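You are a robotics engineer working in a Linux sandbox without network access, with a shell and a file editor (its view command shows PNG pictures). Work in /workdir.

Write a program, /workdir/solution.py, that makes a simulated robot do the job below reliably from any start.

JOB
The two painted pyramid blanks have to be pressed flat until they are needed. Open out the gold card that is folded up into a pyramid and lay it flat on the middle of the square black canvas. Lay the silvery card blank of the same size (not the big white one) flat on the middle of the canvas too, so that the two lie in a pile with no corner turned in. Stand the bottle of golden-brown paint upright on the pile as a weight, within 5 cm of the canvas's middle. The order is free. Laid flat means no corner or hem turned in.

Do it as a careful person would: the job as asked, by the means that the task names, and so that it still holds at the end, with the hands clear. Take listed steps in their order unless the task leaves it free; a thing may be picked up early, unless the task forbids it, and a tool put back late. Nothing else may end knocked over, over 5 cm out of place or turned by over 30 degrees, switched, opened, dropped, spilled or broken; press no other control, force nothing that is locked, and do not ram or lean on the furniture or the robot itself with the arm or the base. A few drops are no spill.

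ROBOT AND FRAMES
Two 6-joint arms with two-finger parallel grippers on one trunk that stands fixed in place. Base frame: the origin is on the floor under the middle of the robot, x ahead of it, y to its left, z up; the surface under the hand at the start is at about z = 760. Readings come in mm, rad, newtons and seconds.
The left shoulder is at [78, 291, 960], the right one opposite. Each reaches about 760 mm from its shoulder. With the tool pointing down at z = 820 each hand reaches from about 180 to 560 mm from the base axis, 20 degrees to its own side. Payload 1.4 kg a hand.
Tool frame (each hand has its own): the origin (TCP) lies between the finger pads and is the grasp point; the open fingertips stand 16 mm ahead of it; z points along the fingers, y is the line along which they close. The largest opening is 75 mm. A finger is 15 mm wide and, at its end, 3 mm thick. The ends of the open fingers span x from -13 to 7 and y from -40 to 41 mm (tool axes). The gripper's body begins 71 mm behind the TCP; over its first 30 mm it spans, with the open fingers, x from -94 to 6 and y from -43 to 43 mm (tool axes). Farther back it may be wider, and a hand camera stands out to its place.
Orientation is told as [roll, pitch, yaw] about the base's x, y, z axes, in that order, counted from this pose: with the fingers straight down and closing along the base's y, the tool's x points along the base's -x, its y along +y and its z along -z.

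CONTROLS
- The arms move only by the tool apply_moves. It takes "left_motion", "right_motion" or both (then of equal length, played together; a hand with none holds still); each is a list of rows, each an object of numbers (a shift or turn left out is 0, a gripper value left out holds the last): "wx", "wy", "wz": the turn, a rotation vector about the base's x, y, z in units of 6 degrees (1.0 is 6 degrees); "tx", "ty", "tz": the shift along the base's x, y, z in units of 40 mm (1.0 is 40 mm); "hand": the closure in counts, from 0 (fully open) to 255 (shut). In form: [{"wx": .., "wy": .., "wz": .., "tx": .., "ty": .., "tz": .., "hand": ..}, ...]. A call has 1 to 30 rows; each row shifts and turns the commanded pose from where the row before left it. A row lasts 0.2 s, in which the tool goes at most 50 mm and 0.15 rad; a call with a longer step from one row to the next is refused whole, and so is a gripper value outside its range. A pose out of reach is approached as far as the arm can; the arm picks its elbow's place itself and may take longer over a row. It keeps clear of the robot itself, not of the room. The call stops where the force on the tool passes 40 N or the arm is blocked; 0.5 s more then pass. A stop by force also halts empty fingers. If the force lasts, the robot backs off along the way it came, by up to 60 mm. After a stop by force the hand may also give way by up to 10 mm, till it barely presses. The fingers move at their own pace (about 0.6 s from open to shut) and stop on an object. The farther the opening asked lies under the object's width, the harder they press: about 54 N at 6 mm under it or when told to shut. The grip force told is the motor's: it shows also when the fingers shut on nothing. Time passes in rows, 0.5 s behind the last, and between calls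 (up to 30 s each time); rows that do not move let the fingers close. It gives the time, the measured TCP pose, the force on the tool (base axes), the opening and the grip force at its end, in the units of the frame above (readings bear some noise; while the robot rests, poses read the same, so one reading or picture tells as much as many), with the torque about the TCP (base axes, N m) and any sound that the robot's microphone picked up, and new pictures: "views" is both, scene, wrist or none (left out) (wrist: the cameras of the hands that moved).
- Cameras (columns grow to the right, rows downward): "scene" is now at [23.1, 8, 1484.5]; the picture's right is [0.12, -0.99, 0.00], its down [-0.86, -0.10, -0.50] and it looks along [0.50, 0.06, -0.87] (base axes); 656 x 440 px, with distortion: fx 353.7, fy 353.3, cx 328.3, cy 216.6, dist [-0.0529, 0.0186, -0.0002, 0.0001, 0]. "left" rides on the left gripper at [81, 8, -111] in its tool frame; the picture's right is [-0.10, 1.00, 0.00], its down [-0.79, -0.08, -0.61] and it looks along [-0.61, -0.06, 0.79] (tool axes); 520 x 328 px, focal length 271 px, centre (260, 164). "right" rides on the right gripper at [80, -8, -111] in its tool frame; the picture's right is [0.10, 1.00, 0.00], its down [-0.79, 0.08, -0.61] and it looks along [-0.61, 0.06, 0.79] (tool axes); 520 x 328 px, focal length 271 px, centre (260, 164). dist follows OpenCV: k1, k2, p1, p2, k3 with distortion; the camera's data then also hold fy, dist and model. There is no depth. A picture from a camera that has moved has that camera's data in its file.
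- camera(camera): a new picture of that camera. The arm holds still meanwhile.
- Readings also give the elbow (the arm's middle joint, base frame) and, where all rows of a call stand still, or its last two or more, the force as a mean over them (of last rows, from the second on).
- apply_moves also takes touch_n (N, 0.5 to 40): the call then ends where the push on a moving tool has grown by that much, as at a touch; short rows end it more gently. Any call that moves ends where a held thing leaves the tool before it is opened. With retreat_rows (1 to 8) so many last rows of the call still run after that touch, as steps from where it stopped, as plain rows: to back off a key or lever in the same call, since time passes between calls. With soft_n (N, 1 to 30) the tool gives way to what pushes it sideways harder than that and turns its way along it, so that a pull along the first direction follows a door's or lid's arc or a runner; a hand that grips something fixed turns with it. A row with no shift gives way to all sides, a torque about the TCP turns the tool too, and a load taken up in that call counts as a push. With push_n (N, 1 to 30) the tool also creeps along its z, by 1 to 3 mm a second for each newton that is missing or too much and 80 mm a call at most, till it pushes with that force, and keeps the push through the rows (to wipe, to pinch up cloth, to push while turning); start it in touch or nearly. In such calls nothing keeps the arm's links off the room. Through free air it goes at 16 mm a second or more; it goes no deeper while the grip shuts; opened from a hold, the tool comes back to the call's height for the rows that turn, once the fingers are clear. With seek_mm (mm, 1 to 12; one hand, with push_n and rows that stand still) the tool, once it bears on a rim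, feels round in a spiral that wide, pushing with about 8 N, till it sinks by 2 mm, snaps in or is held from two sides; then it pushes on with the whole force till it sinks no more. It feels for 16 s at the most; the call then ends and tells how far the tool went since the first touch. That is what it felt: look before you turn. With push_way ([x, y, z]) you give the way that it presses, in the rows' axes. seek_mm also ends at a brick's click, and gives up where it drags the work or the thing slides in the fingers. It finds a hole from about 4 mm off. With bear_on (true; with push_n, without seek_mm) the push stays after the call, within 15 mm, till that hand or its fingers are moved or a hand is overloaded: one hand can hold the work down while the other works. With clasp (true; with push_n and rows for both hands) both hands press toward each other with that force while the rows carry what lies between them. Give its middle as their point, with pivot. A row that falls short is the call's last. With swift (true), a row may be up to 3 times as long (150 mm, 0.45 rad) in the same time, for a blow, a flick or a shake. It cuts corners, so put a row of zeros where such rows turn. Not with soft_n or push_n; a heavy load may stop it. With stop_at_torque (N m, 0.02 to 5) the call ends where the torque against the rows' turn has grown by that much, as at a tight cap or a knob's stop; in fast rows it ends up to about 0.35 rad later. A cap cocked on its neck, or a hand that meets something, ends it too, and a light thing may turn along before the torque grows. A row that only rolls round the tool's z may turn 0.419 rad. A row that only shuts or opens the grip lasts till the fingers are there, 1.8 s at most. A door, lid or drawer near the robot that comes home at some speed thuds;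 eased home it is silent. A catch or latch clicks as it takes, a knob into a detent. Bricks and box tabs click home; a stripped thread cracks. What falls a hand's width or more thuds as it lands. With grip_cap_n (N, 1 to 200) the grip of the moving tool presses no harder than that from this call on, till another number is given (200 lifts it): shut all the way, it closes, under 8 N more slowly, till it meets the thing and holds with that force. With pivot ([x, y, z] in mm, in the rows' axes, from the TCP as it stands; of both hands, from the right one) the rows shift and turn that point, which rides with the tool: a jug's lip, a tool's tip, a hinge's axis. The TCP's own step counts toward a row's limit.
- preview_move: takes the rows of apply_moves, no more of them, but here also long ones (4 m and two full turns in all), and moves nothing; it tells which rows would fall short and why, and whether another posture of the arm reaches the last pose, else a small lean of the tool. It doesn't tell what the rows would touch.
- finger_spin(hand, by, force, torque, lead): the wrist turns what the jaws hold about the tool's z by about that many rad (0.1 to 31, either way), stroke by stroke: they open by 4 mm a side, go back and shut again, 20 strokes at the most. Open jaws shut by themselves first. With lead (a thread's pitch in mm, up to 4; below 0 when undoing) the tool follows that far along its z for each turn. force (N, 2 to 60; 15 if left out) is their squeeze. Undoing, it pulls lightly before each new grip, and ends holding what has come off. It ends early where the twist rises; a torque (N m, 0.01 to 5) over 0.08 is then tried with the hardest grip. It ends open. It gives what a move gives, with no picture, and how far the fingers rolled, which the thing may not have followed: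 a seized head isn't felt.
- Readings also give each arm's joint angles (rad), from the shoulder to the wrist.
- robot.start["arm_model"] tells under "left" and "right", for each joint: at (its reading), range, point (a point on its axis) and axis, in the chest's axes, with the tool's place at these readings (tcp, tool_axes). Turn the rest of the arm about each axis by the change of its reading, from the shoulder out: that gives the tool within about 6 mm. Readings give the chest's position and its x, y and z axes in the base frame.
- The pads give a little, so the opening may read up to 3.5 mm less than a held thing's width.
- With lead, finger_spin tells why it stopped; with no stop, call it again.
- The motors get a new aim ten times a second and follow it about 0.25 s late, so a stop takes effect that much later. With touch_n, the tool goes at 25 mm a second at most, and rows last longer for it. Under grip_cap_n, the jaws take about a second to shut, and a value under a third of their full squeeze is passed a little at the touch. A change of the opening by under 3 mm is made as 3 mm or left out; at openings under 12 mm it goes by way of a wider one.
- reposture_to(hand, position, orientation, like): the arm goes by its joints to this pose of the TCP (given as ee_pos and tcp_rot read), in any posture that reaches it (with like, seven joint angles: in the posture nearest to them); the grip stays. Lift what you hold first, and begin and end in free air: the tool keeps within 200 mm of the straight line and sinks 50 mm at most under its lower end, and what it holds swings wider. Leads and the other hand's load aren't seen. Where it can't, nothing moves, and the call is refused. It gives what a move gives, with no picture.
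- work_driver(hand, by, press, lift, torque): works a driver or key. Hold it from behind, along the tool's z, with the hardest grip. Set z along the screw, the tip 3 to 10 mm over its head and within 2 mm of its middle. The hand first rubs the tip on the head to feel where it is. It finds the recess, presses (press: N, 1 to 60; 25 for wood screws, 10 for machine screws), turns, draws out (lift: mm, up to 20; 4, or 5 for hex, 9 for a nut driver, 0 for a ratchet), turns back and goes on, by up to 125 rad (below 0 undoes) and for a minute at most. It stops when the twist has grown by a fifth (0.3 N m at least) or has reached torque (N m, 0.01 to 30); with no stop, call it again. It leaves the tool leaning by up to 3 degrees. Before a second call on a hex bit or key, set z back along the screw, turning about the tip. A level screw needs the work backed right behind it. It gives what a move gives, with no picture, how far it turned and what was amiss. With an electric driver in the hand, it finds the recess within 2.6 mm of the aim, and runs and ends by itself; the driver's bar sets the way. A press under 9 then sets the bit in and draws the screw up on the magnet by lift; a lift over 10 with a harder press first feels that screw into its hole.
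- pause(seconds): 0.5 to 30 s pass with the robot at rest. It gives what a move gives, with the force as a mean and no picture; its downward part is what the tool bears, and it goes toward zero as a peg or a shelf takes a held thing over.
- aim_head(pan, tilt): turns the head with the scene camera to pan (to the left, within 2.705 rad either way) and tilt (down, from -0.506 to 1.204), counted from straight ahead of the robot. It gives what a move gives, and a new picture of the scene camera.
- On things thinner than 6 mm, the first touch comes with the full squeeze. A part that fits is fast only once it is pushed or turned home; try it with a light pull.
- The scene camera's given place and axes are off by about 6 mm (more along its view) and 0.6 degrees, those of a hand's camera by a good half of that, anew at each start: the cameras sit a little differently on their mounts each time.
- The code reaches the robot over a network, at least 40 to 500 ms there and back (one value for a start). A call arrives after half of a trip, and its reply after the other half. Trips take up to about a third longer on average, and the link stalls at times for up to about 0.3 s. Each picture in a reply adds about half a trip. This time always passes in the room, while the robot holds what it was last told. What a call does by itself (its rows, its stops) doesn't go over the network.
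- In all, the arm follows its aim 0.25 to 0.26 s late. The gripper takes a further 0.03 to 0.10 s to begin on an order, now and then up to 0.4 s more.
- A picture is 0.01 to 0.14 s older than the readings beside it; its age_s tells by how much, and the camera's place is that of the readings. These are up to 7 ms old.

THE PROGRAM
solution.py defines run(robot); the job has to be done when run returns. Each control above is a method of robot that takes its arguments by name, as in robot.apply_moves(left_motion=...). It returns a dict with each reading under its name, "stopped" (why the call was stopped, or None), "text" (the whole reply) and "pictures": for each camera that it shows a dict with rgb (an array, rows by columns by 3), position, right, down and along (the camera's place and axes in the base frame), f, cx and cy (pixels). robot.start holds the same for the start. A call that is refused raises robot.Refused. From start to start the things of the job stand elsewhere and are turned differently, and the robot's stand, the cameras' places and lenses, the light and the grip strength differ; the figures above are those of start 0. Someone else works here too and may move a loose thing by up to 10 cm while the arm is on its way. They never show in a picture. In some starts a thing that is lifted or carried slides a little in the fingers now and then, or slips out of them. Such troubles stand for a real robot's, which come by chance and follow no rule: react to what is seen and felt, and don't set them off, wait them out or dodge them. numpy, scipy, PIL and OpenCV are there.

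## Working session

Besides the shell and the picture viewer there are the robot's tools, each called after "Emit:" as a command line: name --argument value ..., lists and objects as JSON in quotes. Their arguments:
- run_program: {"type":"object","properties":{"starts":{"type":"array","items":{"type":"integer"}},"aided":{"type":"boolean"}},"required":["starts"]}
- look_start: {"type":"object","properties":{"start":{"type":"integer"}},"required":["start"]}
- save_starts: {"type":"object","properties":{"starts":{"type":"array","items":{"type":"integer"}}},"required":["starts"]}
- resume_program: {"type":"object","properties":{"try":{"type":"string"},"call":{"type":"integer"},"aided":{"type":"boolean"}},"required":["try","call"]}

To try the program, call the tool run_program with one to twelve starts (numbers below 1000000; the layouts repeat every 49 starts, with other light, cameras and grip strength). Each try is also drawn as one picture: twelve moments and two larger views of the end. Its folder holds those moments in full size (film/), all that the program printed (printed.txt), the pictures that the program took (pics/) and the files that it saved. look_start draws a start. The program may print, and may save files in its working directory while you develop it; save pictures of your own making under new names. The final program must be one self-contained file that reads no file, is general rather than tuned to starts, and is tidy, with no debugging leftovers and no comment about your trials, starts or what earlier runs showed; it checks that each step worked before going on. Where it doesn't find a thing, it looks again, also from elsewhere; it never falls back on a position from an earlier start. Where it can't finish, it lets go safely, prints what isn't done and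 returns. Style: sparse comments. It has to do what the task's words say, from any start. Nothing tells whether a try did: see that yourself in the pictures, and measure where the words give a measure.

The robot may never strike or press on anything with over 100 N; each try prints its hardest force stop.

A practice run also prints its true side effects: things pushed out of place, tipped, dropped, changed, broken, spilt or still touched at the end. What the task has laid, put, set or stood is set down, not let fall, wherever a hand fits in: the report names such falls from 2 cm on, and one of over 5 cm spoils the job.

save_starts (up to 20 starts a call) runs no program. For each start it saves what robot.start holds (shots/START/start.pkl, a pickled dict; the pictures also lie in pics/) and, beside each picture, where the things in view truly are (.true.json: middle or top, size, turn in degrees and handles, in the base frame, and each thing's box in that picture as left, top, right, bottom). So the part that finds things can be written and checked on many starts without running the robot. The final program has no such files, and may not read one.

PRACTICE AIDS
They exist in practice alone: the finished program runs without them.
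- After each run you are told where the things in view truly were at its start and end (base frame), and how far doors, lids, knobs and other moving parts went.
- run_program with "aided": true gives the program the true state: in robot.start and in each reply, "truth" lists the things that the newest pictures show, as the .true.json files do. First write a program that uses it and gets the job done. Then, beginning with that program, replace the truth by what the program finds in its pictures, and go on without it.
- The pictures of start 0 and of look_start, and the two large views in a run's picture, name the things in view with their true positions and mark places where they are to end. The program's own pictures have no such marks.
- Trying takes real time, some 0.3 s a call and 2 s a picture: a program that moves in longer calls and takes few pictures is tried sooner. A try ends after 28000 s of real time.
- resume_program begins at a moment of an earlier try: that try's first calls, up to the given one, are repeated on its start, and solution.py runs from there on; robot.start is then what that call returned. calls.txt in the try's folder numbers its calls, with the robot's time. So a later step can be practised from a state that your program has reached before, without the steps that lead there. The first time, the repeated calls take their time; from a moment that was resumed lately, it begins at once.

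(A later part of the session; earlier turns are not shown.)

Emit:
run_program --starts '[224,228,229,230,231,232,233,234,235,236,237,238]'

```text
start 224: the program ran to its end; ended at 260 s after 158 calls; force stops 0; side effects: none; picture: runs/070_start224/film.png
truly, at the start (base frame, mm): folded gold pyramid middle [726.0, 142.0, 792.0], its own corners [[603.0, 150.0, 767.0], [603.0, 141.0, 767.0], [789.0, 32.0, 762.0], [795.0, 248.0, 762.0]], 73% lying open; middle of the canvas top [343.0, 76.0, 775.0], turned 149.0 degrees; top silver blank middle [672.0, 139.0, 764.0], its own corners [[774.0, 1.0, 764.0], [828.0, 210.0, 761.0], [615.0, 263.0, 767.0], [558.0, 59.0, 766.0]], 100% lying open; gold paint bottle middle [738.0, -156.0, 807.0], turned 73.0 degrees; black canvas panel middle [343.0, 76.0, 768.0], turned 149.0 degrees; dial middle [290.0, -470.0, 808.0], turned to 0.0 degrees (shut 0.0, open 355.0)
truly, at the end (base frame, mm): folded gold pyramid middle [333.0, 67.0, 778.0], its own corners [[166.0, 55.0, 780.0], [316.0, -100.0, 780.0], [470.0, 51.0, 782.0], [320.0, 205.0, 780.0]], 100% lying open; middle of the canvas top [343.0, 76.0, 775.0], turned 149.0 degrees; top silver blank middle [335.0, 55.0, 776.0], its own corners [[506.0, 67.0, 777.0], [358.0, 225.0, 777.0], [199.0, 74.0, 778.0], [341.0, -84.0, 779.0]], 100% lying open; gold paint bottle middle [323.0, 69.0, 824.0], turned 118.0 degrees; small spray bottle trigger middle [320.0, -649.0, 940.0], turned to -0.0 degrees (shut 0.0, open 20.0); dial middle [290.0, -470.0, 808.0], turned to 0.0 degrees (shut 0.0, open 355.0); small spray bottle middle [310.0, -620.0, 872.0], turned 110.0 degrees; kitchen timer middle [290.0, -470.0, 777.0], turned 100.0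 degrees; brush rinsing jar middle [450.0, -500.0, 807.0], turned 90.0 degrees; sponge middle [550.0, -610.0, 775.0]; big white pyramid blank middle [564.0, 436.0, 761.0], its own corners [[426.0, 594.0, 762.0], [361.0, 334.0, 761.0], [656.0, 286.0, 764.0], [698.0, 545.0, 765.0]], 100% lying open; dish of gold paint middle [590.0, -380.0, 774.0], turned 90.0 degrees
truly, parts that move: dial turns from 0 (shut) to 355 (open) degrees: 0 at the start, 0 to 0 on the way, 0 at the end; small spray bottle trigger turns from 0 (shut) to 20 (open) degrees: -0 at the start, -0 to -0 on the way, -0 at the end
Trouble: the bottle was not brought all the way
Done.

start 228: the program ran to its end; ended at 224 s after 123 calls; force stops 0; side effects: none; picture: runs/070_start228/film.png
truly, at the start (base frame, mm): folded gold pyramid middle [726.0, 142.0, 792.0], its own corners [[603.0, 150.0, 767.0], [603.0, 141.0, 767.0], [789.0, 32.0, 762.0], [795.0, 248.0, 762.0]], 73% lying open; middle of the canvas top [361.0, -39.0, 775.0], turned 105.0 degrees; top silver blank middle [672.0, 139.0, 764.0], its own corners [[774.0, 1.0, 764.0], [828.0, 210.0, 761.0], [615.0, 263.0, 767.0], [558.0, 59.0, 766.0]], 100% lying open; gold paint bottle middle [622.0, -183.0, 807.0], turned -152.0 degrees; black canvas panel middle [361.0, -39.0, 768.0], turned 105.0 degrees; dial middle [290.0, -470.0, 808.0], turned to 0.0 degrees (shut 0.0, open 355.0); kitchen timer middle [290.0, -470.0, 777.0], turned 100.0 degrees
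truly, at the end (base frame, mm): folded gold pyramid middle [368.0, -27.0, 778.0], its own corners [[203.0, 7.0, 779.0], [306.0, -183.0, 780.0], [495.0, -80.0, 782.0], [393.0, 109.0, 781.0]], 100% lying open; middle of the canvas top [361.0, -39.0, 775.0], turned 105.0 degrees; top silver blank middle [362.0, -35.0, 776.0], its own corners [[528.0, -78.0, 777.0], [438.0, 119.0, 777.0], [239.0, 26.0, 778.0], [324.0, -170.0, 779.0]], 100% lying open; gold paint bottle middle [349.0, -34.0, 824.0], turned -122.0 degrees; small spray bottle trigger middle [320.0, -649.0, 940.0], turned to -0.0 degrees (shut 0.0, open 20.0); dial middle [290.0, -470.0, 808.0], turned to 0.0 degrees (shut 0.0, open 355.0); small spray bottle middle [310.0, -620.0, 872.0], turned 110.0 degrees; kitchen timer middle [290.0, -470.0, 777.0], turned 100.0 degrees; brush rinsing jar middle [450.0, -500.0, 807.0], turned 90.0 degrees; big white pyramid blank middle [564.0, 436.0, 761.0], its own corners [[426.0, 594.0, 762.0], [361.0, 334.0, 761.0], [656.0, 286.0, 764.0], [698.0, 545.0, 765.0]], 100% lying open; sponge middle [550.0, -610.0, 775.0]; dish of gold paint middle [590.0, -380.0, 774.0], turned 90.0 degrees
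truly, parts that move: dial turns from 0 (shut) to 355 (open) degrees: 0 at the start, 0 to 0 on the way, 0 at the end; small spray bottle trigger turns from 0 (shut) to 20 (open) degrees: -0 at the start, -0 to -0 on the way, -0 at the end
Done.

start 229: the program ran to its end; ended at 267 s after 138 calls; force stops 0; side effects: none; picture: runs/070_start229/film.png
truly, at the start (base frame, mm): folded gold pyramid middle [676.0, 92.0, 792.0], its own corners [[553.0, 100.0, 767.0], [553.0, 91.0, 767.0], [739.0, -18.0, 762.0], [745.0, 198.0, 762.0]], 73% lying open; middle of the canvas top [296.0, 40.0, 775.0], turned 17.0 degrees; top silver blank middle [622.0, 89.0, 764.0], its own corners [[724.0, -49.0, 764.0], [778.0, 160.0, 761.0], [565.0, 213.0, 767.0], [508.0, 9.0, 766.0]], 100% lying open; gold paint bottle middle [464.0, -186.0, 807.0], turned 70.0 degrees; gold paint cap middle [464.0, -186.0, 849.0], turned 70.0 degrees; black canvas panel middle [296.0, 40.0, 768.0], turned 17.0 degrees; big white pyramid blank middle [514.0, 386.0, 761.0], its own corners [[376.0, 544.0, 762.0], [311.0, 284.0, 761.0], [606.0, 236.0, 764.0], [648.0, 495.0, 765.0]], 100% lying open; dish of gold paint middle [540.0, -430.0, 774.0], turned 90.0 degrees
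truly, at the end (base frame, mm): folded gold pyramid middle [302.0, 49.0, 778.0], its own corners [[146.0, -13.0, 780.0], [336.0, -116.0, 779.0], [438.0, 74.0, 781.0], [249.0, 176.0, 782.0]], 100% lying open; middle of the canvas top [296.0, 40.0, 775.0], turned 17.0 degrees; top silver blank middle [284.0, 31.0, 777.0], its own corners [[451.0, 68.0, 777.0], [282.0, 203.0, 777.0], [147.0, 30.0, 779.0], [311.0, -106.0, 779.0]], 100% lying open; gold paint bottle middle [303.0, 32.0, 824.0], turned 100.0 degrees; dial middle [240.0, -520.0, 808.0], turned to 0.0 degrees (shut 0.0, open 355.0); small spray bottle trigger middle [270.0, -699.0, 940.0], turned to -0.0 degrees (shut 0.0, open 20.0); kitchen timer middle [240.0, -520.0, 777.0], turned 100.0 degrees; small spray bottle middle [260.0, -670.0, 872.0], turned 110.0 degrees; brush rinsing jar middle [400.0, -550.0, 807.0], turned 90.0 degrees; dish of gold paint middle [540.0, -430.0, 774.0], turned 90.0 degrees; big white pyramid blank middle [514.0, 386.0, 761.0], its own corners [[376.0, 544.0, 762.0], [311.0, 284.0, 761.0], [606.0, 236.0, 764.0], [648.0, 495.0, 765.0]], 100% lying open; dish of white glue middle [465.0, 675.0, 774.0], turned 90.0 degrees; sponge middle [500.0, -660.0, 775.0]
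truly, parts that move: dial turns from 0 (shut) to 355 (open) degrees: 0 at the start, 0 to 0 on the way, 0 at the end; small spray bottle trigger turns from 0 (shut) to 20 (open) degrees: -0 at the start, -0 to -0 on the way, -0 at the end
Done.

start 230: the program ran to its end; ended at 229 s after 130 calls; force stops 0; side effects: none; picture: runs/070_start230/film.png
truly, at the start (base frame, mm): folded gold pyramid middle [726.0, 142.0, 792.0], its own corners [[603.0, 150.0, 767.0], [603.0, 141.0, 767.0], [789.0, 32.0, 762.0], [795.0, 248.0, 762.0]], 73% lying open; middle of the canvas top [399.0, 41.0, 775.0], turned -4.0 degrees; top silver blank middle [672.0, 139.0, 764.0], its own corners [[774.0, 1.0, 764.0], [828.0, 210.0, 761.0], [615.0, 264.0, 767.0], [558.0, 59.0, 766.0]], 100% lying open; gold paint bottle middle [619.0, -212.0, 807.0], turned -139.0 degrees; black canvas panel middle [399.0, 41.0, 768.0], turned -4.0 degrees; gold paint cap middle [619.0, -212.0, 849.0], turned -139.0 degrees; dial middle [290.0, -470.0, 808.0], turned to 0.0 degrees (shut 0.0, open 355.0); kitchen timer middle [290.0, -470.0, 777.0], turned 100.0 degrees; dish of gold paint middle [590.0, -380.0, 774.0], turned 90.0 degrees
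truly, at the end (base frame, mm): folded gold pyramid middle [401.0, 57.0, 778.0], its own corners [[240.0, 107.0, 779.0], [324.0, -93.0, 780.0], [522.0, -9.0, 781.0], [439.0, 190.0, 782.0]], 100% lying open; middle of the canvas top [399.0, 41.0, 775.0], turned -4.0 degrees; top silver blank middle [390.0, 40.0, 777.0], its own corners [[544.0, -36.0, 777.0], [497.0, 175.0, 777.0], [283.0, 126.0, 778.0], [325.0, -83.0, 779.0]], 100% lying open; gold paint bottle middle [382.0, 50.0, 824.0], turned -102.0 degrees; small spray bottle trigger middle [321.0, -649.0, 940.0], turned to -0.0 degrees (shut 0.0, open 20.0); dial middle [290.0, -470.0, 808.0], turned to 0.0 degrees (shut 0.0, open 355.0); small spray bottle middle [310.0, -620.0, 872.0], turned 110.0 degrees; kitchen timer middle [290.0, -470.0, 777.0], turned 100.0 degrees; brush rinsing jar middle [450.0, -500.0, 807.0], turned 90.0 degrees; big white pyramid blank middle [564.0, 436.0, 761.0], its own corners [[425.0, 594.0, 762.0], [361.0, 334.0, 761.0], [656.0, 286.0, 764.0], [698.0, 545.0, 765.0]], 100% lying open; sponge middle [550.0, -610.0, 775.0]; dish of gold paint middle [590.0, -380.0, 774.0], turned 90.0 degrees
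truly, parts that move: dial turns from 0 (shut) to 355 (open) degrees: 0 at the start, 0 to 0 on the way, 0 at the end; small spray bottle trigger turns from 0 (shut) to 20 (open) degrees: -0 at the start, -0 to -0 on the way, -0 at the end
Done.

start 231: the program ran to its end; ended at 286 s after 165 calls; force stops 0; side effects: none; picture: runs/070_start231/film.png
truly, at the start (base frame, mm): folded gold pyramid middle [726.0, 192.0, 792.0], its own corners [[603.0, 200.0, 767.0], [603.0, 191.0, 767.0], [789.0, 82.0, 762.0], [795.0, 298.0, 762.0]], 73% lying open; middle of the canvas top [376.0, 106.0, 775.0], turned 15.0 degrees; top silver blank middle [672.0, 189.0, 764.0], its own corners [[774.0, 51.0, 764.0], [828.0, 260.0, 761.0], [615.0, 314.0, 767.0], [558.0, 109.0, 766.0]], 100% lying open; gold paint bottle middle [523.0, -167.0, 807.0], turned -68.0 degrees; black canvas panel middle [376.0, 106.0, 768.0], turned 15.0 degrees; gold paint cap middle [523.0, -167.0, 849.0], turned -68.0 degrees; dial middle [290.0, -420.0, 808.0], turned to 0.0 degrees (shut 0.0, open 355.0); kitchen timer middle [290.0, -420.0, 777.0], turned 100.0 degrees
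truly, at the end (base frame, mm): folded gold pyramid middle [376.0, 112.0, 778.0], its own corners [[213.0, 155.0, 778.0], [306.0, -41.0, 780.0], [500.0, 52.0, 782.0], [408.0, 246.0, 781.0]], 100% lying open; middle of the canvas top [376.0, 106.0, 775.0], turned 15.0 degrees; top silver blank middle [370.0, 107.0, 776.0], its own corners [[526.0, 35.0, 777.0], [472.0, 245.0, 778.0], [260.0, 189.0, 778.0], [309.0, -19.0, 779.0]], 100% lying open; gold paint bottle middle [356.0, 118.0, 824.0], turned -31.0 degrees; small spray bottle trigger middle [321.0, -599.0, 940.0], turned to -0.0 degrees (shut 0.0, open 20.0); small spray bottle middle [310.0, -570.0, 872.0], turned 110.0 degrees; dial middle [290.0, -420.0, 808.0], turned to 0.0 degrees (shut 0.0, open 355.0); kitchen timer middle [290.0, -420.0, 777.0], turned 100.0 degrees; brush rinsing jar middle [450.0, -450.0, 807.0], turned 90.0 degrees; gold paint cap middle [356.0, 118.0, 866.0], turned -31.0 degrees; sponge middle [550.0, -560.0, 775.0]; big white pyramid blank middle [564.0, 486.0, 761.0], its own corners [[425.0, 644.0, 762.0], [361.0, 384.0, 761.0], [656.0, 336.0, 764.0], [698.0, 595.0, 765.0]], 100% lying open
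truly, parts that move: dial turns from 0 (shut) to 355 (open) degrees: 0 at the start, 0 to 0 on the way, 0 at the end; small spray bottle trigger turns from 0 (shut) to 20 (open) degrees: -0 at the start, -0 to -0 on the way, -0 at the end
Trouble: the silver card's corner was missed
Done.

start 232: the program ran to its end; ended at 200 s after 113 calls; force stops 0; side effects: none; picture: runs/070_start232/film.png
truly, at the start (base frame, mm): folded gold pyramid middle [726.0, 42.0, 792.0], its own corners [[603.0, 50.0, 767.0], [603.0, 41.0, 767.0], [789.0, -68.0, 762.0], [795.0, 148.0, 762.0]], 73% lying open; middle of the canvas top [355.0, 28.0, 775.0], turned -91.0 degrees; top silver blank middle [672.0, 39.0, 764.0], its own corners [[774.0, -99.0, 764.0], [828.0, 110.0, 761.0], [615.0, 164.0, 767.0], [558.0, -41.0, 766.0]], 100% lying open; gold paint bottle middle [628.0, -379.0, 807.0], turned 157.0 degrees; black canvas panel middle [355.0, 28.0, 768.0], turned -91.0 degrees; gold paint cap middle [628.0, -379.0, 849.0], turned 157.0 degrees; dial middle [290.0, -570.0, 808.0], turned to 0.0 degrees (shut 0.0, open 355.0)
truly, at the end (base frame, mm): folded gold pyramid middle [360.0, 36.0, 778.0], its own corners [[194.0, 58.0, 779.0], [309.0, -125.0, 780.0], [491.0, -9.0, 783.0], [376.0, 173.0, 781.0]], 100% lying open; middle of the canvas top [355.0, 28.0, 775.0], turned -91.0 degrees; top silver blank middle [351.0, 24.0, 776.0], its own corners [[517.0, -15.0, 777.0], [423.0, 180.0, 777.0], [226.0, 82.0, 778.0], [315.0, -111.0, 779.0]], 100% lying open; gold paint bottle middle [334.0, 39.0, 824.0], turned -148.0 degrees; dial middle [290.0, -570.0, 808.0], turned to 0.0 degrees (shut 0.0, open 355.0); kitchen timer middle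 [290.0, -570.0, 777.0], turned 100.0 degrees; small spray bottle middle [310.0, -720.0, 872.0], turned 110.0 degrees; brush rinsing jar middle [450.0, -600.0, 807.0], turned 90.0 degrees; dish of white glue middle [515.0, 625.0, 774.0], turned 90.0 degrees; big white pyramid blank middle [564.0, 336.0, 761.0], its own corners [[425.0, 494.0, 762.0], [361.0, 234.0, 761.0], [656.0, 186.0, 764.0], [698.0, 445.0, 765.0]], 100% lying open; tape rail middle [405.0, 770.0, 785.0], turned 90.0 degrees; dish of gold paint middle [590.0, -480.0, 774.0], turned 90.0 degrees
truly, parts that move: dial turns from 0 (shut) to 355 (open) degrees: 0 at the start, 0 to 0 on the way, 0 at the end
Done.

start 233: the program ran to its end; ended at 306 s after 145 calls; force stops 0; side effects: none; picture: runs/070_start233/film.png
truly, at the start (base frame, mm): folded gold pyramid middle [726.0, 142.0, 792.0], its own corners [[603.0, 150.0, 767.0], [603.0, 141.0, 767.0], [789.0, 32.0, 762.0], [795.0, 248.0, 762.0]], 73% lying open; middle of the canvas top [369.0, 81.0, 775.0], turned -33.0 degrees; top silver blank middle [672.0, 139.0, 764.0], its own corners [[774.0, 1.0, 764.0], [828.0, 210.0, 761.0], [615.0, 264.0, 767.0], [558.0, 59.0, 766.0]], 100% lying open; gold paint bottle middle [756.0, -197.0, 807.0], turned -9.0 degrees; black canvas panel middle [369.0, 81.0, 768.0], turned -33.0 degrees; big white pyramid blank middle [564.0, 436.0, 761.0], its own corners [[425.0, 594.0, 762.0], [361.0, 334.0, 761.0], [656.0, 286.0, 764.0], [698.0, 545.0, 765.0]], 100% lying open; dial middle [290.0, -470.0, 808.0], turned to 0.0 degrees (shut 0.0, open 355.0); kitchen timer middle [290.0, -470.0, 777.0], turned 100.0 degrees
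truly, at the end (base frame, mm): folded gold pyramid middle [375.0, 82.0, 778.0], its own corners [[210.0, 51.0, 780.0], [377.0, -86.0, 780.0], [513.0, 81.0, 781.0], [347.0, 217.0, 782.0]], 100% lying open; middle of the canvas top [369.0, 81.0, 775.0], turned -33.0 degrees; top silver blank middle [373.0, 73.0, 776.0], its own corners [[542.0, 101.0, 777.0], [379.0, 244.0, 777.0], [236.0, 78.0, 778.0], [393.0, -66.0, 779.0]], 100% lying open; gold paint bottle middle [382.0, 61.0, 824.0], turned 33.0 degrees; dial middle [290.0, -470.0, 808.0], turned to 0.0 degrees (shut 0.0, open 355.0); small spray bottle middle [310.0, -620.0, 872.0], turned 110.0 degrees; kitchen timer middle [290.0, -470.0, 777.0], turned 100.0 degrees; brush rinsing jar middle [450.0, -500.0, 807.0], turned 90.0 degrees; big white pyramid blank middle [564.0, 436.0, 761.0], its own corners [[425.0, 594.0, 762.0], [361.0, 334.0, 761.0], [656.0, 286.0, 764.0], [698.0, 545.0, 765.0]], 100% lying open; sponge middle [550.0, -610.0, 775.0]; dish of gold paint middle [590.0, -380.0, 774.0], turned 90.0 degrees
truly, parts that move: dial turns from 0 (shut) to 355 (open) degrees: 0 at the start, 0 to 0 on the way, 0 at the end
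Done.

start 234: the program ran to its end; ended at 228 s after 74 calls; force stops 0; side effects: none; picture: runs/070_start234/film.png
truly, at the start (base frame, mm): folded gold pyramid middle [726.0, 142.0, 792.0], its own corners [[603.0, 150.0, 767.0], [603.0, 141.0, 767.0], [789.0, 32.0, 762.0], [795.0, 248.0, 762.0]], 73% lying open; middle of the canvas top [355.0, -23.0, 775.0], turned -129.0 degrees; top silver blank middle [672.0, 139.0, 764.0], its own corners [[774.0, 1.0, 764.0], [828.0, 210.0, 761.0], [615.0, 263.0, 767.0], [558.0, 59.0, 766.0]], 100% lying open; gold paint bottle middle [622.0, -122.0, 807.0], turned -72.0 degrees; black canvas panel middle [355.0, -23.0, 768.0], turned -129.0 degrees; gold paint cap middle [622.0, -122.0, 849.0], turned -72.0 degrees; dial middle [290.0, -470.0, 808.0], turned to 0.0 degrees (shut 0.0, open 355.0); kitchen timer middle [290.0, -470.0, 777.0], turned 100.0 degrees
truly, at the end (base frame, mm): folded gold pyramid middle [379.0, 24.0, 804.0], its own corners [[305.0, -76.0, 778.0], [320.0, -87.0, 779.0], [506.0, 23.0, 776.0], [324.0, 138.0, 777.0]], 75% lying open; middle of the canvas top [355.0, -23.0, 775.0], turned -129.0 degrees; top silver blank middle [354.0, -23.0, 777.0], its own corners [[526.0, -17.0, 777.0], [384.0, 146.0, 776.0], [219.0, 1.0, 779.0], [355.0, -163.0, 779.0]], 100% lying open; gold paint bottle middle [622.0, -122.0, 807.0], turned -72.0 degrees; small spray bottle trigger middle [320.0, -649.0, 940.0], turned to -0.0 degrees (shut 0.0, open 20.0); dial middle [290.0, -470.0, 808.0], turned to 0.0 degrees (shut 0.0, open 355.0); small spray bottle middle [310.0, -620.0, 872.0], turned 110.0 degrees; kitchen timer middle [290.0, -470.0, 777.0], turned 100.0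 degrees; brush rinsing jar middle [450.0, -500.0, 807.0], turned 90.0 degrees; big white pyramid blank middle [564.0, 436.0, 761.0], its own corners [[426.0, 594.0, 762.0], [361.0, 334.0, 761.0], [656.0, 286.0, 764.0], [698.0, 545.0, 765.0]], 100% lying open; sponge middle [550.0, -610.0, 775.0]
truly, parts that move: dial turns from 0 (shut) to 355 (open) degrees: 0 at the start, 0 to 0 on the way, 0 at the end; small spray bottle trigger turns from 0 (shut) to 20 (open) degrees: -0 at the start, -0 to -0 on the way, -0 at the end
Trouble: a place is out of reach
Trouble: a place is out of reach
Trouble: a place is out of reach
Trouble: a place is out of reach
Trouble: a place is out of reach
Trouble: a place is out of reach
Trouble: a place is out of reach
Trouble: a place is out of reach
Not done: the gold card is not on the canvas's middle; the silver card is not on the canvas's middle; the gold card does not lie flat; the bottle does not stand on the canvas's middle

start 235: the program ran to its end; ended at 278 s after 139 calls; force stops 0; side effects: none; picture: runs/070_start235/film.png
truly, at the start (base frame, mm): folded gold pyramid middle [676.0, 92.0, 792.0], its own corners [[553.0, 100.0, 767.0], [553.0, 91.0, 767.0], [739.0, -18.0, 762.0], [745.0, 198.0, 762.0]], 73% lying open; middle of the canvas top [275.0, 16.0, 775.0], turned 180.0 degrees; top silver blank middle [622.0, 89.0, 764.0], its own corners [[724.0, -49.0, 764.0], [778.0, 160.0, 761.0], [565.0, 214.0, 767.0], [508.0, 9.0, 766.0]], 100% lying open; gold paint bottle middle [449.0, -318.0, 807.0], turned -121.0 degrees; black canvas panel middle [275.0, 16.0, 768.0], turned 180.0 degrees; gold paint cap middle [449.0, -318.0, 849.0], turned -121.0 degrees; dial middle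 [240.0, -520.0, 808.0], turned to 0.0 degrees (shut 0.0, open 355.0); kitchen timer middle [240.0, -520.0, 777.0], turned 100.0 degrees; dish of gold paint middle [540.0, -430.0, 774.0], turned 90.0 degrees
truly, at the end (base frame, mm): folded gold pyramid middle [676.0, 92.0, 792.0], its own corners [[553.0, 100.0, 767.0], [553.0, 91.0, 767.0], [739.0, -18.0, 762.0], [745.0, 198.0, 762.0]], 73% lying open; middle of the canvas top [275.0, 16.0, 775.0], turned 180.0 degrees; top silver blank middle [280.0, 9.0, 777.0], its own corners [[416.0, 113.0, 777.0], [206.0, 163.0, 777.0], [157.0, -51.0, 779.0], [363.0, -105.0, 779.0]], 100% lying open; gold paint bottle middle [449.0, -318.0, 807.0], turned -121.0 degrees; dial middle [240.0, -520.0, 808.0], turned to 0.0 degrees (shut 0.0, open 355.0); kitchen timer middle [240.0, -520.0, 777.0], turned 100.0 degrees; small spray bottle middle [260.0, -670.0, 872.0], turned 110.0 degrees; brush rinsing jar middle [400.0, -550.0, 807.0], turned 90.0 degrees; gold paint cap middle [449.0, -318.0, 849.0], turned -121.0 degrees; big white pyramid blank middle [514.0, 386.0, 761.0], its own corners [[375.0, 544.0, 762.0], [311.0, 284.0, 761.0], [606.0, 236.0, 764.0], [648.0, 495.0, 765.0]], 100% lying open; dish of gold paint middle [540.0, -430.0, 774.0], turned 90.0 degrees; dish of white glue middle [465.0, 675.0, 774.0], turned 90.0 degrees
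truly, parts that move: dial turns from 0 (shut) to 355 (open) degrees: 0 at the start, 0 to 0 on the way, 0 at the end
Trouble: not found: silver card
Trouble: not found: silver card
Trouble: not found: silver card
Trouble: not found: silver card
Trouble: not found: silver card
Trouble: not found: silver card
Trouble: not found: silver card
Trouble: not found: silver card
Trouble: not found: silver card
Trouble: not found: silver card
Not done: the gold card is not on the canvas's middle; the silver card is not on the canvas's middle; the gold card does not lie flat; the bottle does not stand on the canvas's middle

start 236: the program ran to its end; ended at 331 s after 166 calls; force stops 0; side effects: none; picture: runs/070_start236/film.png
truly, at the start (base frame, mm): folded gold pyramid middle [676.0, 92.0, 792.0], its own corners [[553.0, 100.0, 767.0], [553.0, 91.0, 767.0], [739.0, -18.0, 762.0], [745.0, 198.0, 762.0]], 73% lying open; middle of the canvas top [318.0, 4.0, 775.0], turned 28.0 degrees; top silver blank middle [622.0, 89.0, 764.0], its own corners [[724.0, -49.0, 764.0], [778.0, 160.0, 761.0], [565.0, 214.0, 767.0], [508.0, 9.0, 766.0]], 100% lying open; gold paint bottle middle [433.0, -305.0, 807.0], turned 132.0 degrees; gold paint cap middle [433.0, -305.0, 849.0], turned 132.0 degrees; black canvas panel middle [318.0, 4.0, 768.0], turned 28.0 degrees; dial middle [240.0, -520.0, 808.0], turned to 0.0 degrees (shut 0.0, open 355.0); kitchen timer middle [240.0, -520.0, 777.0], turned 100.0 degrees; dish of gold paint middle [540.0, -430.0, 774.0], turned 90.0 degrees; brush rinsing jar middle [400.0, -550.0, 807.0], turned 90.0 degrees
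truly, at the end (base frame, mm): folded gold pyramid middle [322.0, 2.0, 778.0], its own corners [[155.0, -14.0, 779.0], [308.0, -166.0, 779.0], [460.0, -12.0, 782.0], [307.0, 139.0, 781.0]], 100% lying open; middle of the canvas top [318.0, 4.0, 775.0], turned 28.0 degrees; top silver blank middle [311.0, -8.0, 777.0], its own corners [[482.0, -22.0, 777.0], [359.0, 157.0, 777.0], [179.0, 31.0, 778.0], [296.0, -147.0, 779.0]], 100% lying open; gold paint bottle middle [309.0, 3.0, 824.0], turned -178.0 degrees; dial middle [240.0, -520.0, 808.0], turned to 0.0 degrees (shut 0.0, open 355.0); kitchen timer middle [240.0, -520.0, 777.0], turned 100.0 degrees; small spray bottle middle [260.0, -670.0, 872.0], turned 110.0 degrees; brush rinsing jar middle [400.0, -550.0, 807.0], turned 90.0 degrees; big white pyramid blank middle [514.0, 386.0, 761.0], its own corners [[375.0, 544.0, 762.0], [311.0, 284.0, 761.0], [606.0, 236.0, 764.0], [648.0, 495.0, 765.0]], 100% lying open; dish of white glue middle [465.0, 675.0, 774.0], turned 90.0 degrees; dish of gold paint middle [540.0, -430.0, 774.0], turned 90.0 degrees; sponge middle [500.0, -660.0, 775.0]
truly, parts that move: dial turns from 0 (shut) to 355 (open) degrees: 0 at the start, 0 to 0 on the way, 0 at the end
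Trouble: the bottle was not brought all the way
Done.

start 237: the program ran to its end; ended at 249 s after 123 calls; force stops 0; side effects: none; picture: runs/070_start237/film.png
truly, at the start (base frame, mm): folded gold pyramid middle [726.0, 142.0, 792.0], its own corners [[603.0, 150.0, 767.0], [603.0, 141.0, 767.0], [789.0, 32.0, 762.0], [795.0, 248.0, 762.0]], 73% lying open; middle of the canvas top [367.0, -34.0, 775.0], turned 57.0 degrees; top silver blank middle [672.0, 139.0, 764.0], its own corners [[774.0, 1.0, 764.0], [828.0, 210.0, 761.0], [615.0, 263.0, 767.0], [558.0, 59.0, 766.0]], 100% lying open; gold paint bottle middle [557.0, -285.0, 807.0], turned -9.0 degrees; black canvas panel middle [367.0, -34.0, 768.0], turned 57.0 degrees; gold paint cap middle [557.0, -285.0, 849.0], turned -9.0 degrees; kitchen timer middle [290.0, -470.0, 777.0], turned 100.0 degrees; dish of gold paint middle [590.0, -380.0, 774.0], turned 90.0 degrees; brush rinsing jar middle [450.0, -500.0, 807.0], turned 90.0 degrees
truly, at the end (base frame, mm): folded gold pyramid middle [371.0, -25.0, 777.0], its own corners [[213.0, -83.0, 776.0], [400.0, -191.0, 778.0], [507.0, -4.0, 781.0], [321.0, 103.0, 783.0]], 100% lying open; middle of the canvas top [367.0, -34.0, 775.0], turned 57.0 degrees; top silver blank middle [360.0, -32.0, 777.0], its own corners [[531.0, -45.0, 777.0], [407.0, 133.0, 778.0], [228.0, 6.0, 778.0], [347.0, -171.0, 779.0]], 100% lying open; gold paint bottle middle [368.0, -41.0, 824.0], turned 29.0 degrees; small spray bottle trigger middle [320.0, -649.0, 940.0], turned to -0.0 degrees (shut 0.0, open 20.0); dial middle [290.0, -470.0, 808.0], turned to 0.0 degrees (shut 0.0, open 355.0); small spray bottle middle [310.0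, -620.0, 872.0], turned 110.0 degrees; kitchen timer middle [290.0, -470.0, 777.0], turned 100.0 degrees; brush rinsing jar middle [450.0, -500.0, 807.0], turned 90.0 degrees; big white pyramid blank middle [564.0, 436.0, 761.0], its own corners [[426.0, 594.0, 762.0], [361.0, 334.0, 761.0], [656.0, 286.0, 764.0], [698.0, 545.0, 765.0]], 100% lying open; sponge middle [550.0, -610.0, 775.0]; dish of gold paint middle [590.0, -380.0, 774.0], turned 90.0 degrees
truly, parts that move: dial turns from 0 (shut) to 355 (open) degrees: 0 at the start, 0 to 0 on the way, 0 at the end; small spray bottle trigger turns from 0 (shut) to 20 (open) degrees: -0 at the start, -0 to -0 on the way, -0 at the end
Done.

start 238: the program ran to its end; ended at 230 s after 128 calls; force stops 0; side effects: none; picture: runs/070_start238/film.png
truly, at the start (base frame, mm): folded gold pyramid middle [726.0, 142.0, 792.0], its own corners [[603.0, 150.0, 767.0], [603.0, 141.0, 767.0], [789.0, 32.0, 762.0], [795.0, 248.0, 762.0]], 73% lying open; middle of the canvas top [375.0, 6.0, 775.0], turned -153.0 degrees; top silver blank middle [672.0, 139.0, 764.0], its own corners [[774.0, 1.0, 764.0], [828.0, 210.0, 761.0], [615.0, 264.0, 767.0], [558.0, 59.0, 766.0]], 100% lying open; gold paint bottle middle [502.0, -239.0, 807.0], turned -176.0 degrees; gold paint cap middle [502.0, -239.0, 849.0], turned -176.0 degrees; black canvas panel middle [375.0, 6.0, 768.0], turned -153.0 degrees; dial middle [290.0, -470.0, 808.0], turned to 0.0 degrees (shut 0.0, open 355.0); kitchen timer middle [290.0, -470.0, 777.0], turned 100.0 degrees; dish of gold paint middle [590.0, -380.0, 774.0], turned 90.0 degrees
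truly, at the end (base frame, mm): folded gold pyramid middle [383.0, 7.0, 778.0], its own corners [[217.0, 35.0, 778.0], [326.0, -151.0, 779.0], [512.0, -42.0, 783.0], [403.0, 144.0, 781.0]], 100% lying open; middle of the canvas top [375.0, 6.0, 775.0], turned -153.0 degrees; top silver blank middle [372.0, 6.0, 776.0], its own corners [[532.0, -58.0, 777.0], [467.0, 149.0, 778.0], [258.0, 81.0, 778.0], [317.0, -123.0, 779.0]], 100% lying open; gold paint bottle middle [360.0, 12.0, 824.0], turned -140.0 degrees; small spray bottle trigger middle [321.0, -649.0, 940.0], turned to -0.0 degrees (shut 0.0, open 20.0); dial middle [290.0, -470.0, 808.0], turned to 0.0 degrees (shut 0.0, open 355.0); small spray bottle middle [310.0, -620.0, 872.0], turned 110.0 degrees; kitchen timer middle [290.0, -470.0, 777.0], turned 100.0 degrees; brush rinsing jar middle [450.0, -500.0, 807.0], turned 90.0 degrees; big white pyramid blank middle [564.0, 436.0, 761.0], its own corners [[425.0, 594.0, 762.0], [361.0, 334.0, 761.0], [656.0, 286.0, 764.0], [698.0, 545.0, 765.0]], 100% lying open; sponge middle [550.0, -610.0, 775.0]; dish of gold paint middle [590.0, -380.0, 774.0], turned 90.0 degrees
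truly, parts that move: dial turns from 0 (shut) to 355 (open) degrees: 0 at the start, 0 to 0 on the way, 0 at the end; small spray bottle trigger turns from 0 (shut) to 20 (open) degrees: -0 at the start, -0 to -0 on the way, -0 at the end
Done.
```

```bash
cd /workdir; cut -c1-100 runs/070_start234/calls.txt | tail -30; ls runs/070_start234/pics runs/070_start235/pics | head -100
```

```text
45 93.1 s camera
46 96.9 s apply_moves
47 98.8 s apply_moves
48 103.9 s apply_moves
49 105.3 s aim_head
50 106.0 s camera
51 118.8 s apply_moves
52 120.2 s aim_head
53 120.9 s camera
54 133.7 s apply_moves
55 135.2 s aim_head
56 135.9 s camera
57 149.8 s apply_moves
58 151.2 s aim_head
59 151.9 s camera
60 165.0 s apply_moves
61 166.6 s aim_head
62 167.4 s camera
63 180.3 s apply_moves
64 181.8 s aim_head
65 182.4 s camera
66 195.5 s apply_moves
67 197.0 s aim_head
68 197.6 s camera
69 210.2 s apply_moves
70 211.7 s aim_head
71 212.3 s camera
72 225.2 s apply_moves
73 226.7 s aim_head
74 227.5 s camera
runs/070_start234/pics:
000_left.json
000_left.png
000_right.json
000_right.png
000_scene.json
000_scene.png
002_scene.json
002_scene.png
003_scene.json
003_scene.png
026_right.json
026_right.png
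035_right.json
035_right.png
036_right.json
036_right.png
051_scene.json
051_scene.png
056_scene.json
056_scene.png
061_scene.json
061_scene.png
062_scene.json
062_scene.png
065_scene.json
065_scene.png
066_scene.json
066_scene.png
069_scene.json
069_scene.png
070_scene.json
070_scene.png
073_scene.json
073_scene.png
074_scene.json
074_scene.png
077_scene.json
077_scene.png
078_scene.json
078_scene.png
081_scene.json
081_scene.png
082_scene.json
082_scene.png
085_scene.json
085_scene.png
086_scene.json
086_scene.png
089_scene.json
089_scene.png
090_scene.json
090_scene.png
093_scene.json
093_scene.png
094_scene.json
094_scene.png

runs/070_start235/pics:
000_left.json
000_left.png
000_right.json
000_right.png
000_scene.json
000_scene.png
002_scene.json
002_scene.png
003_scene.json
003_scene.png
013_right.json
013_right.png
020_right.json
020_right.png
021_right.json
021_right.png
028_right.json
028_right.png
029_right.json
029_right.png
038_right.json
038_right.png
039_right.json
039_right.png
041_right.json
041_right.png
054_scene.json
054_scene.png
060_scene.json
060_scene.png
066_scene.json
066_scene.png
067_scene.json
067_scene.png
069_scene.json
069_scene.png
070_scene.json
070_scene.png
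072_scene.json
072_scene.png
073_scene.json
```

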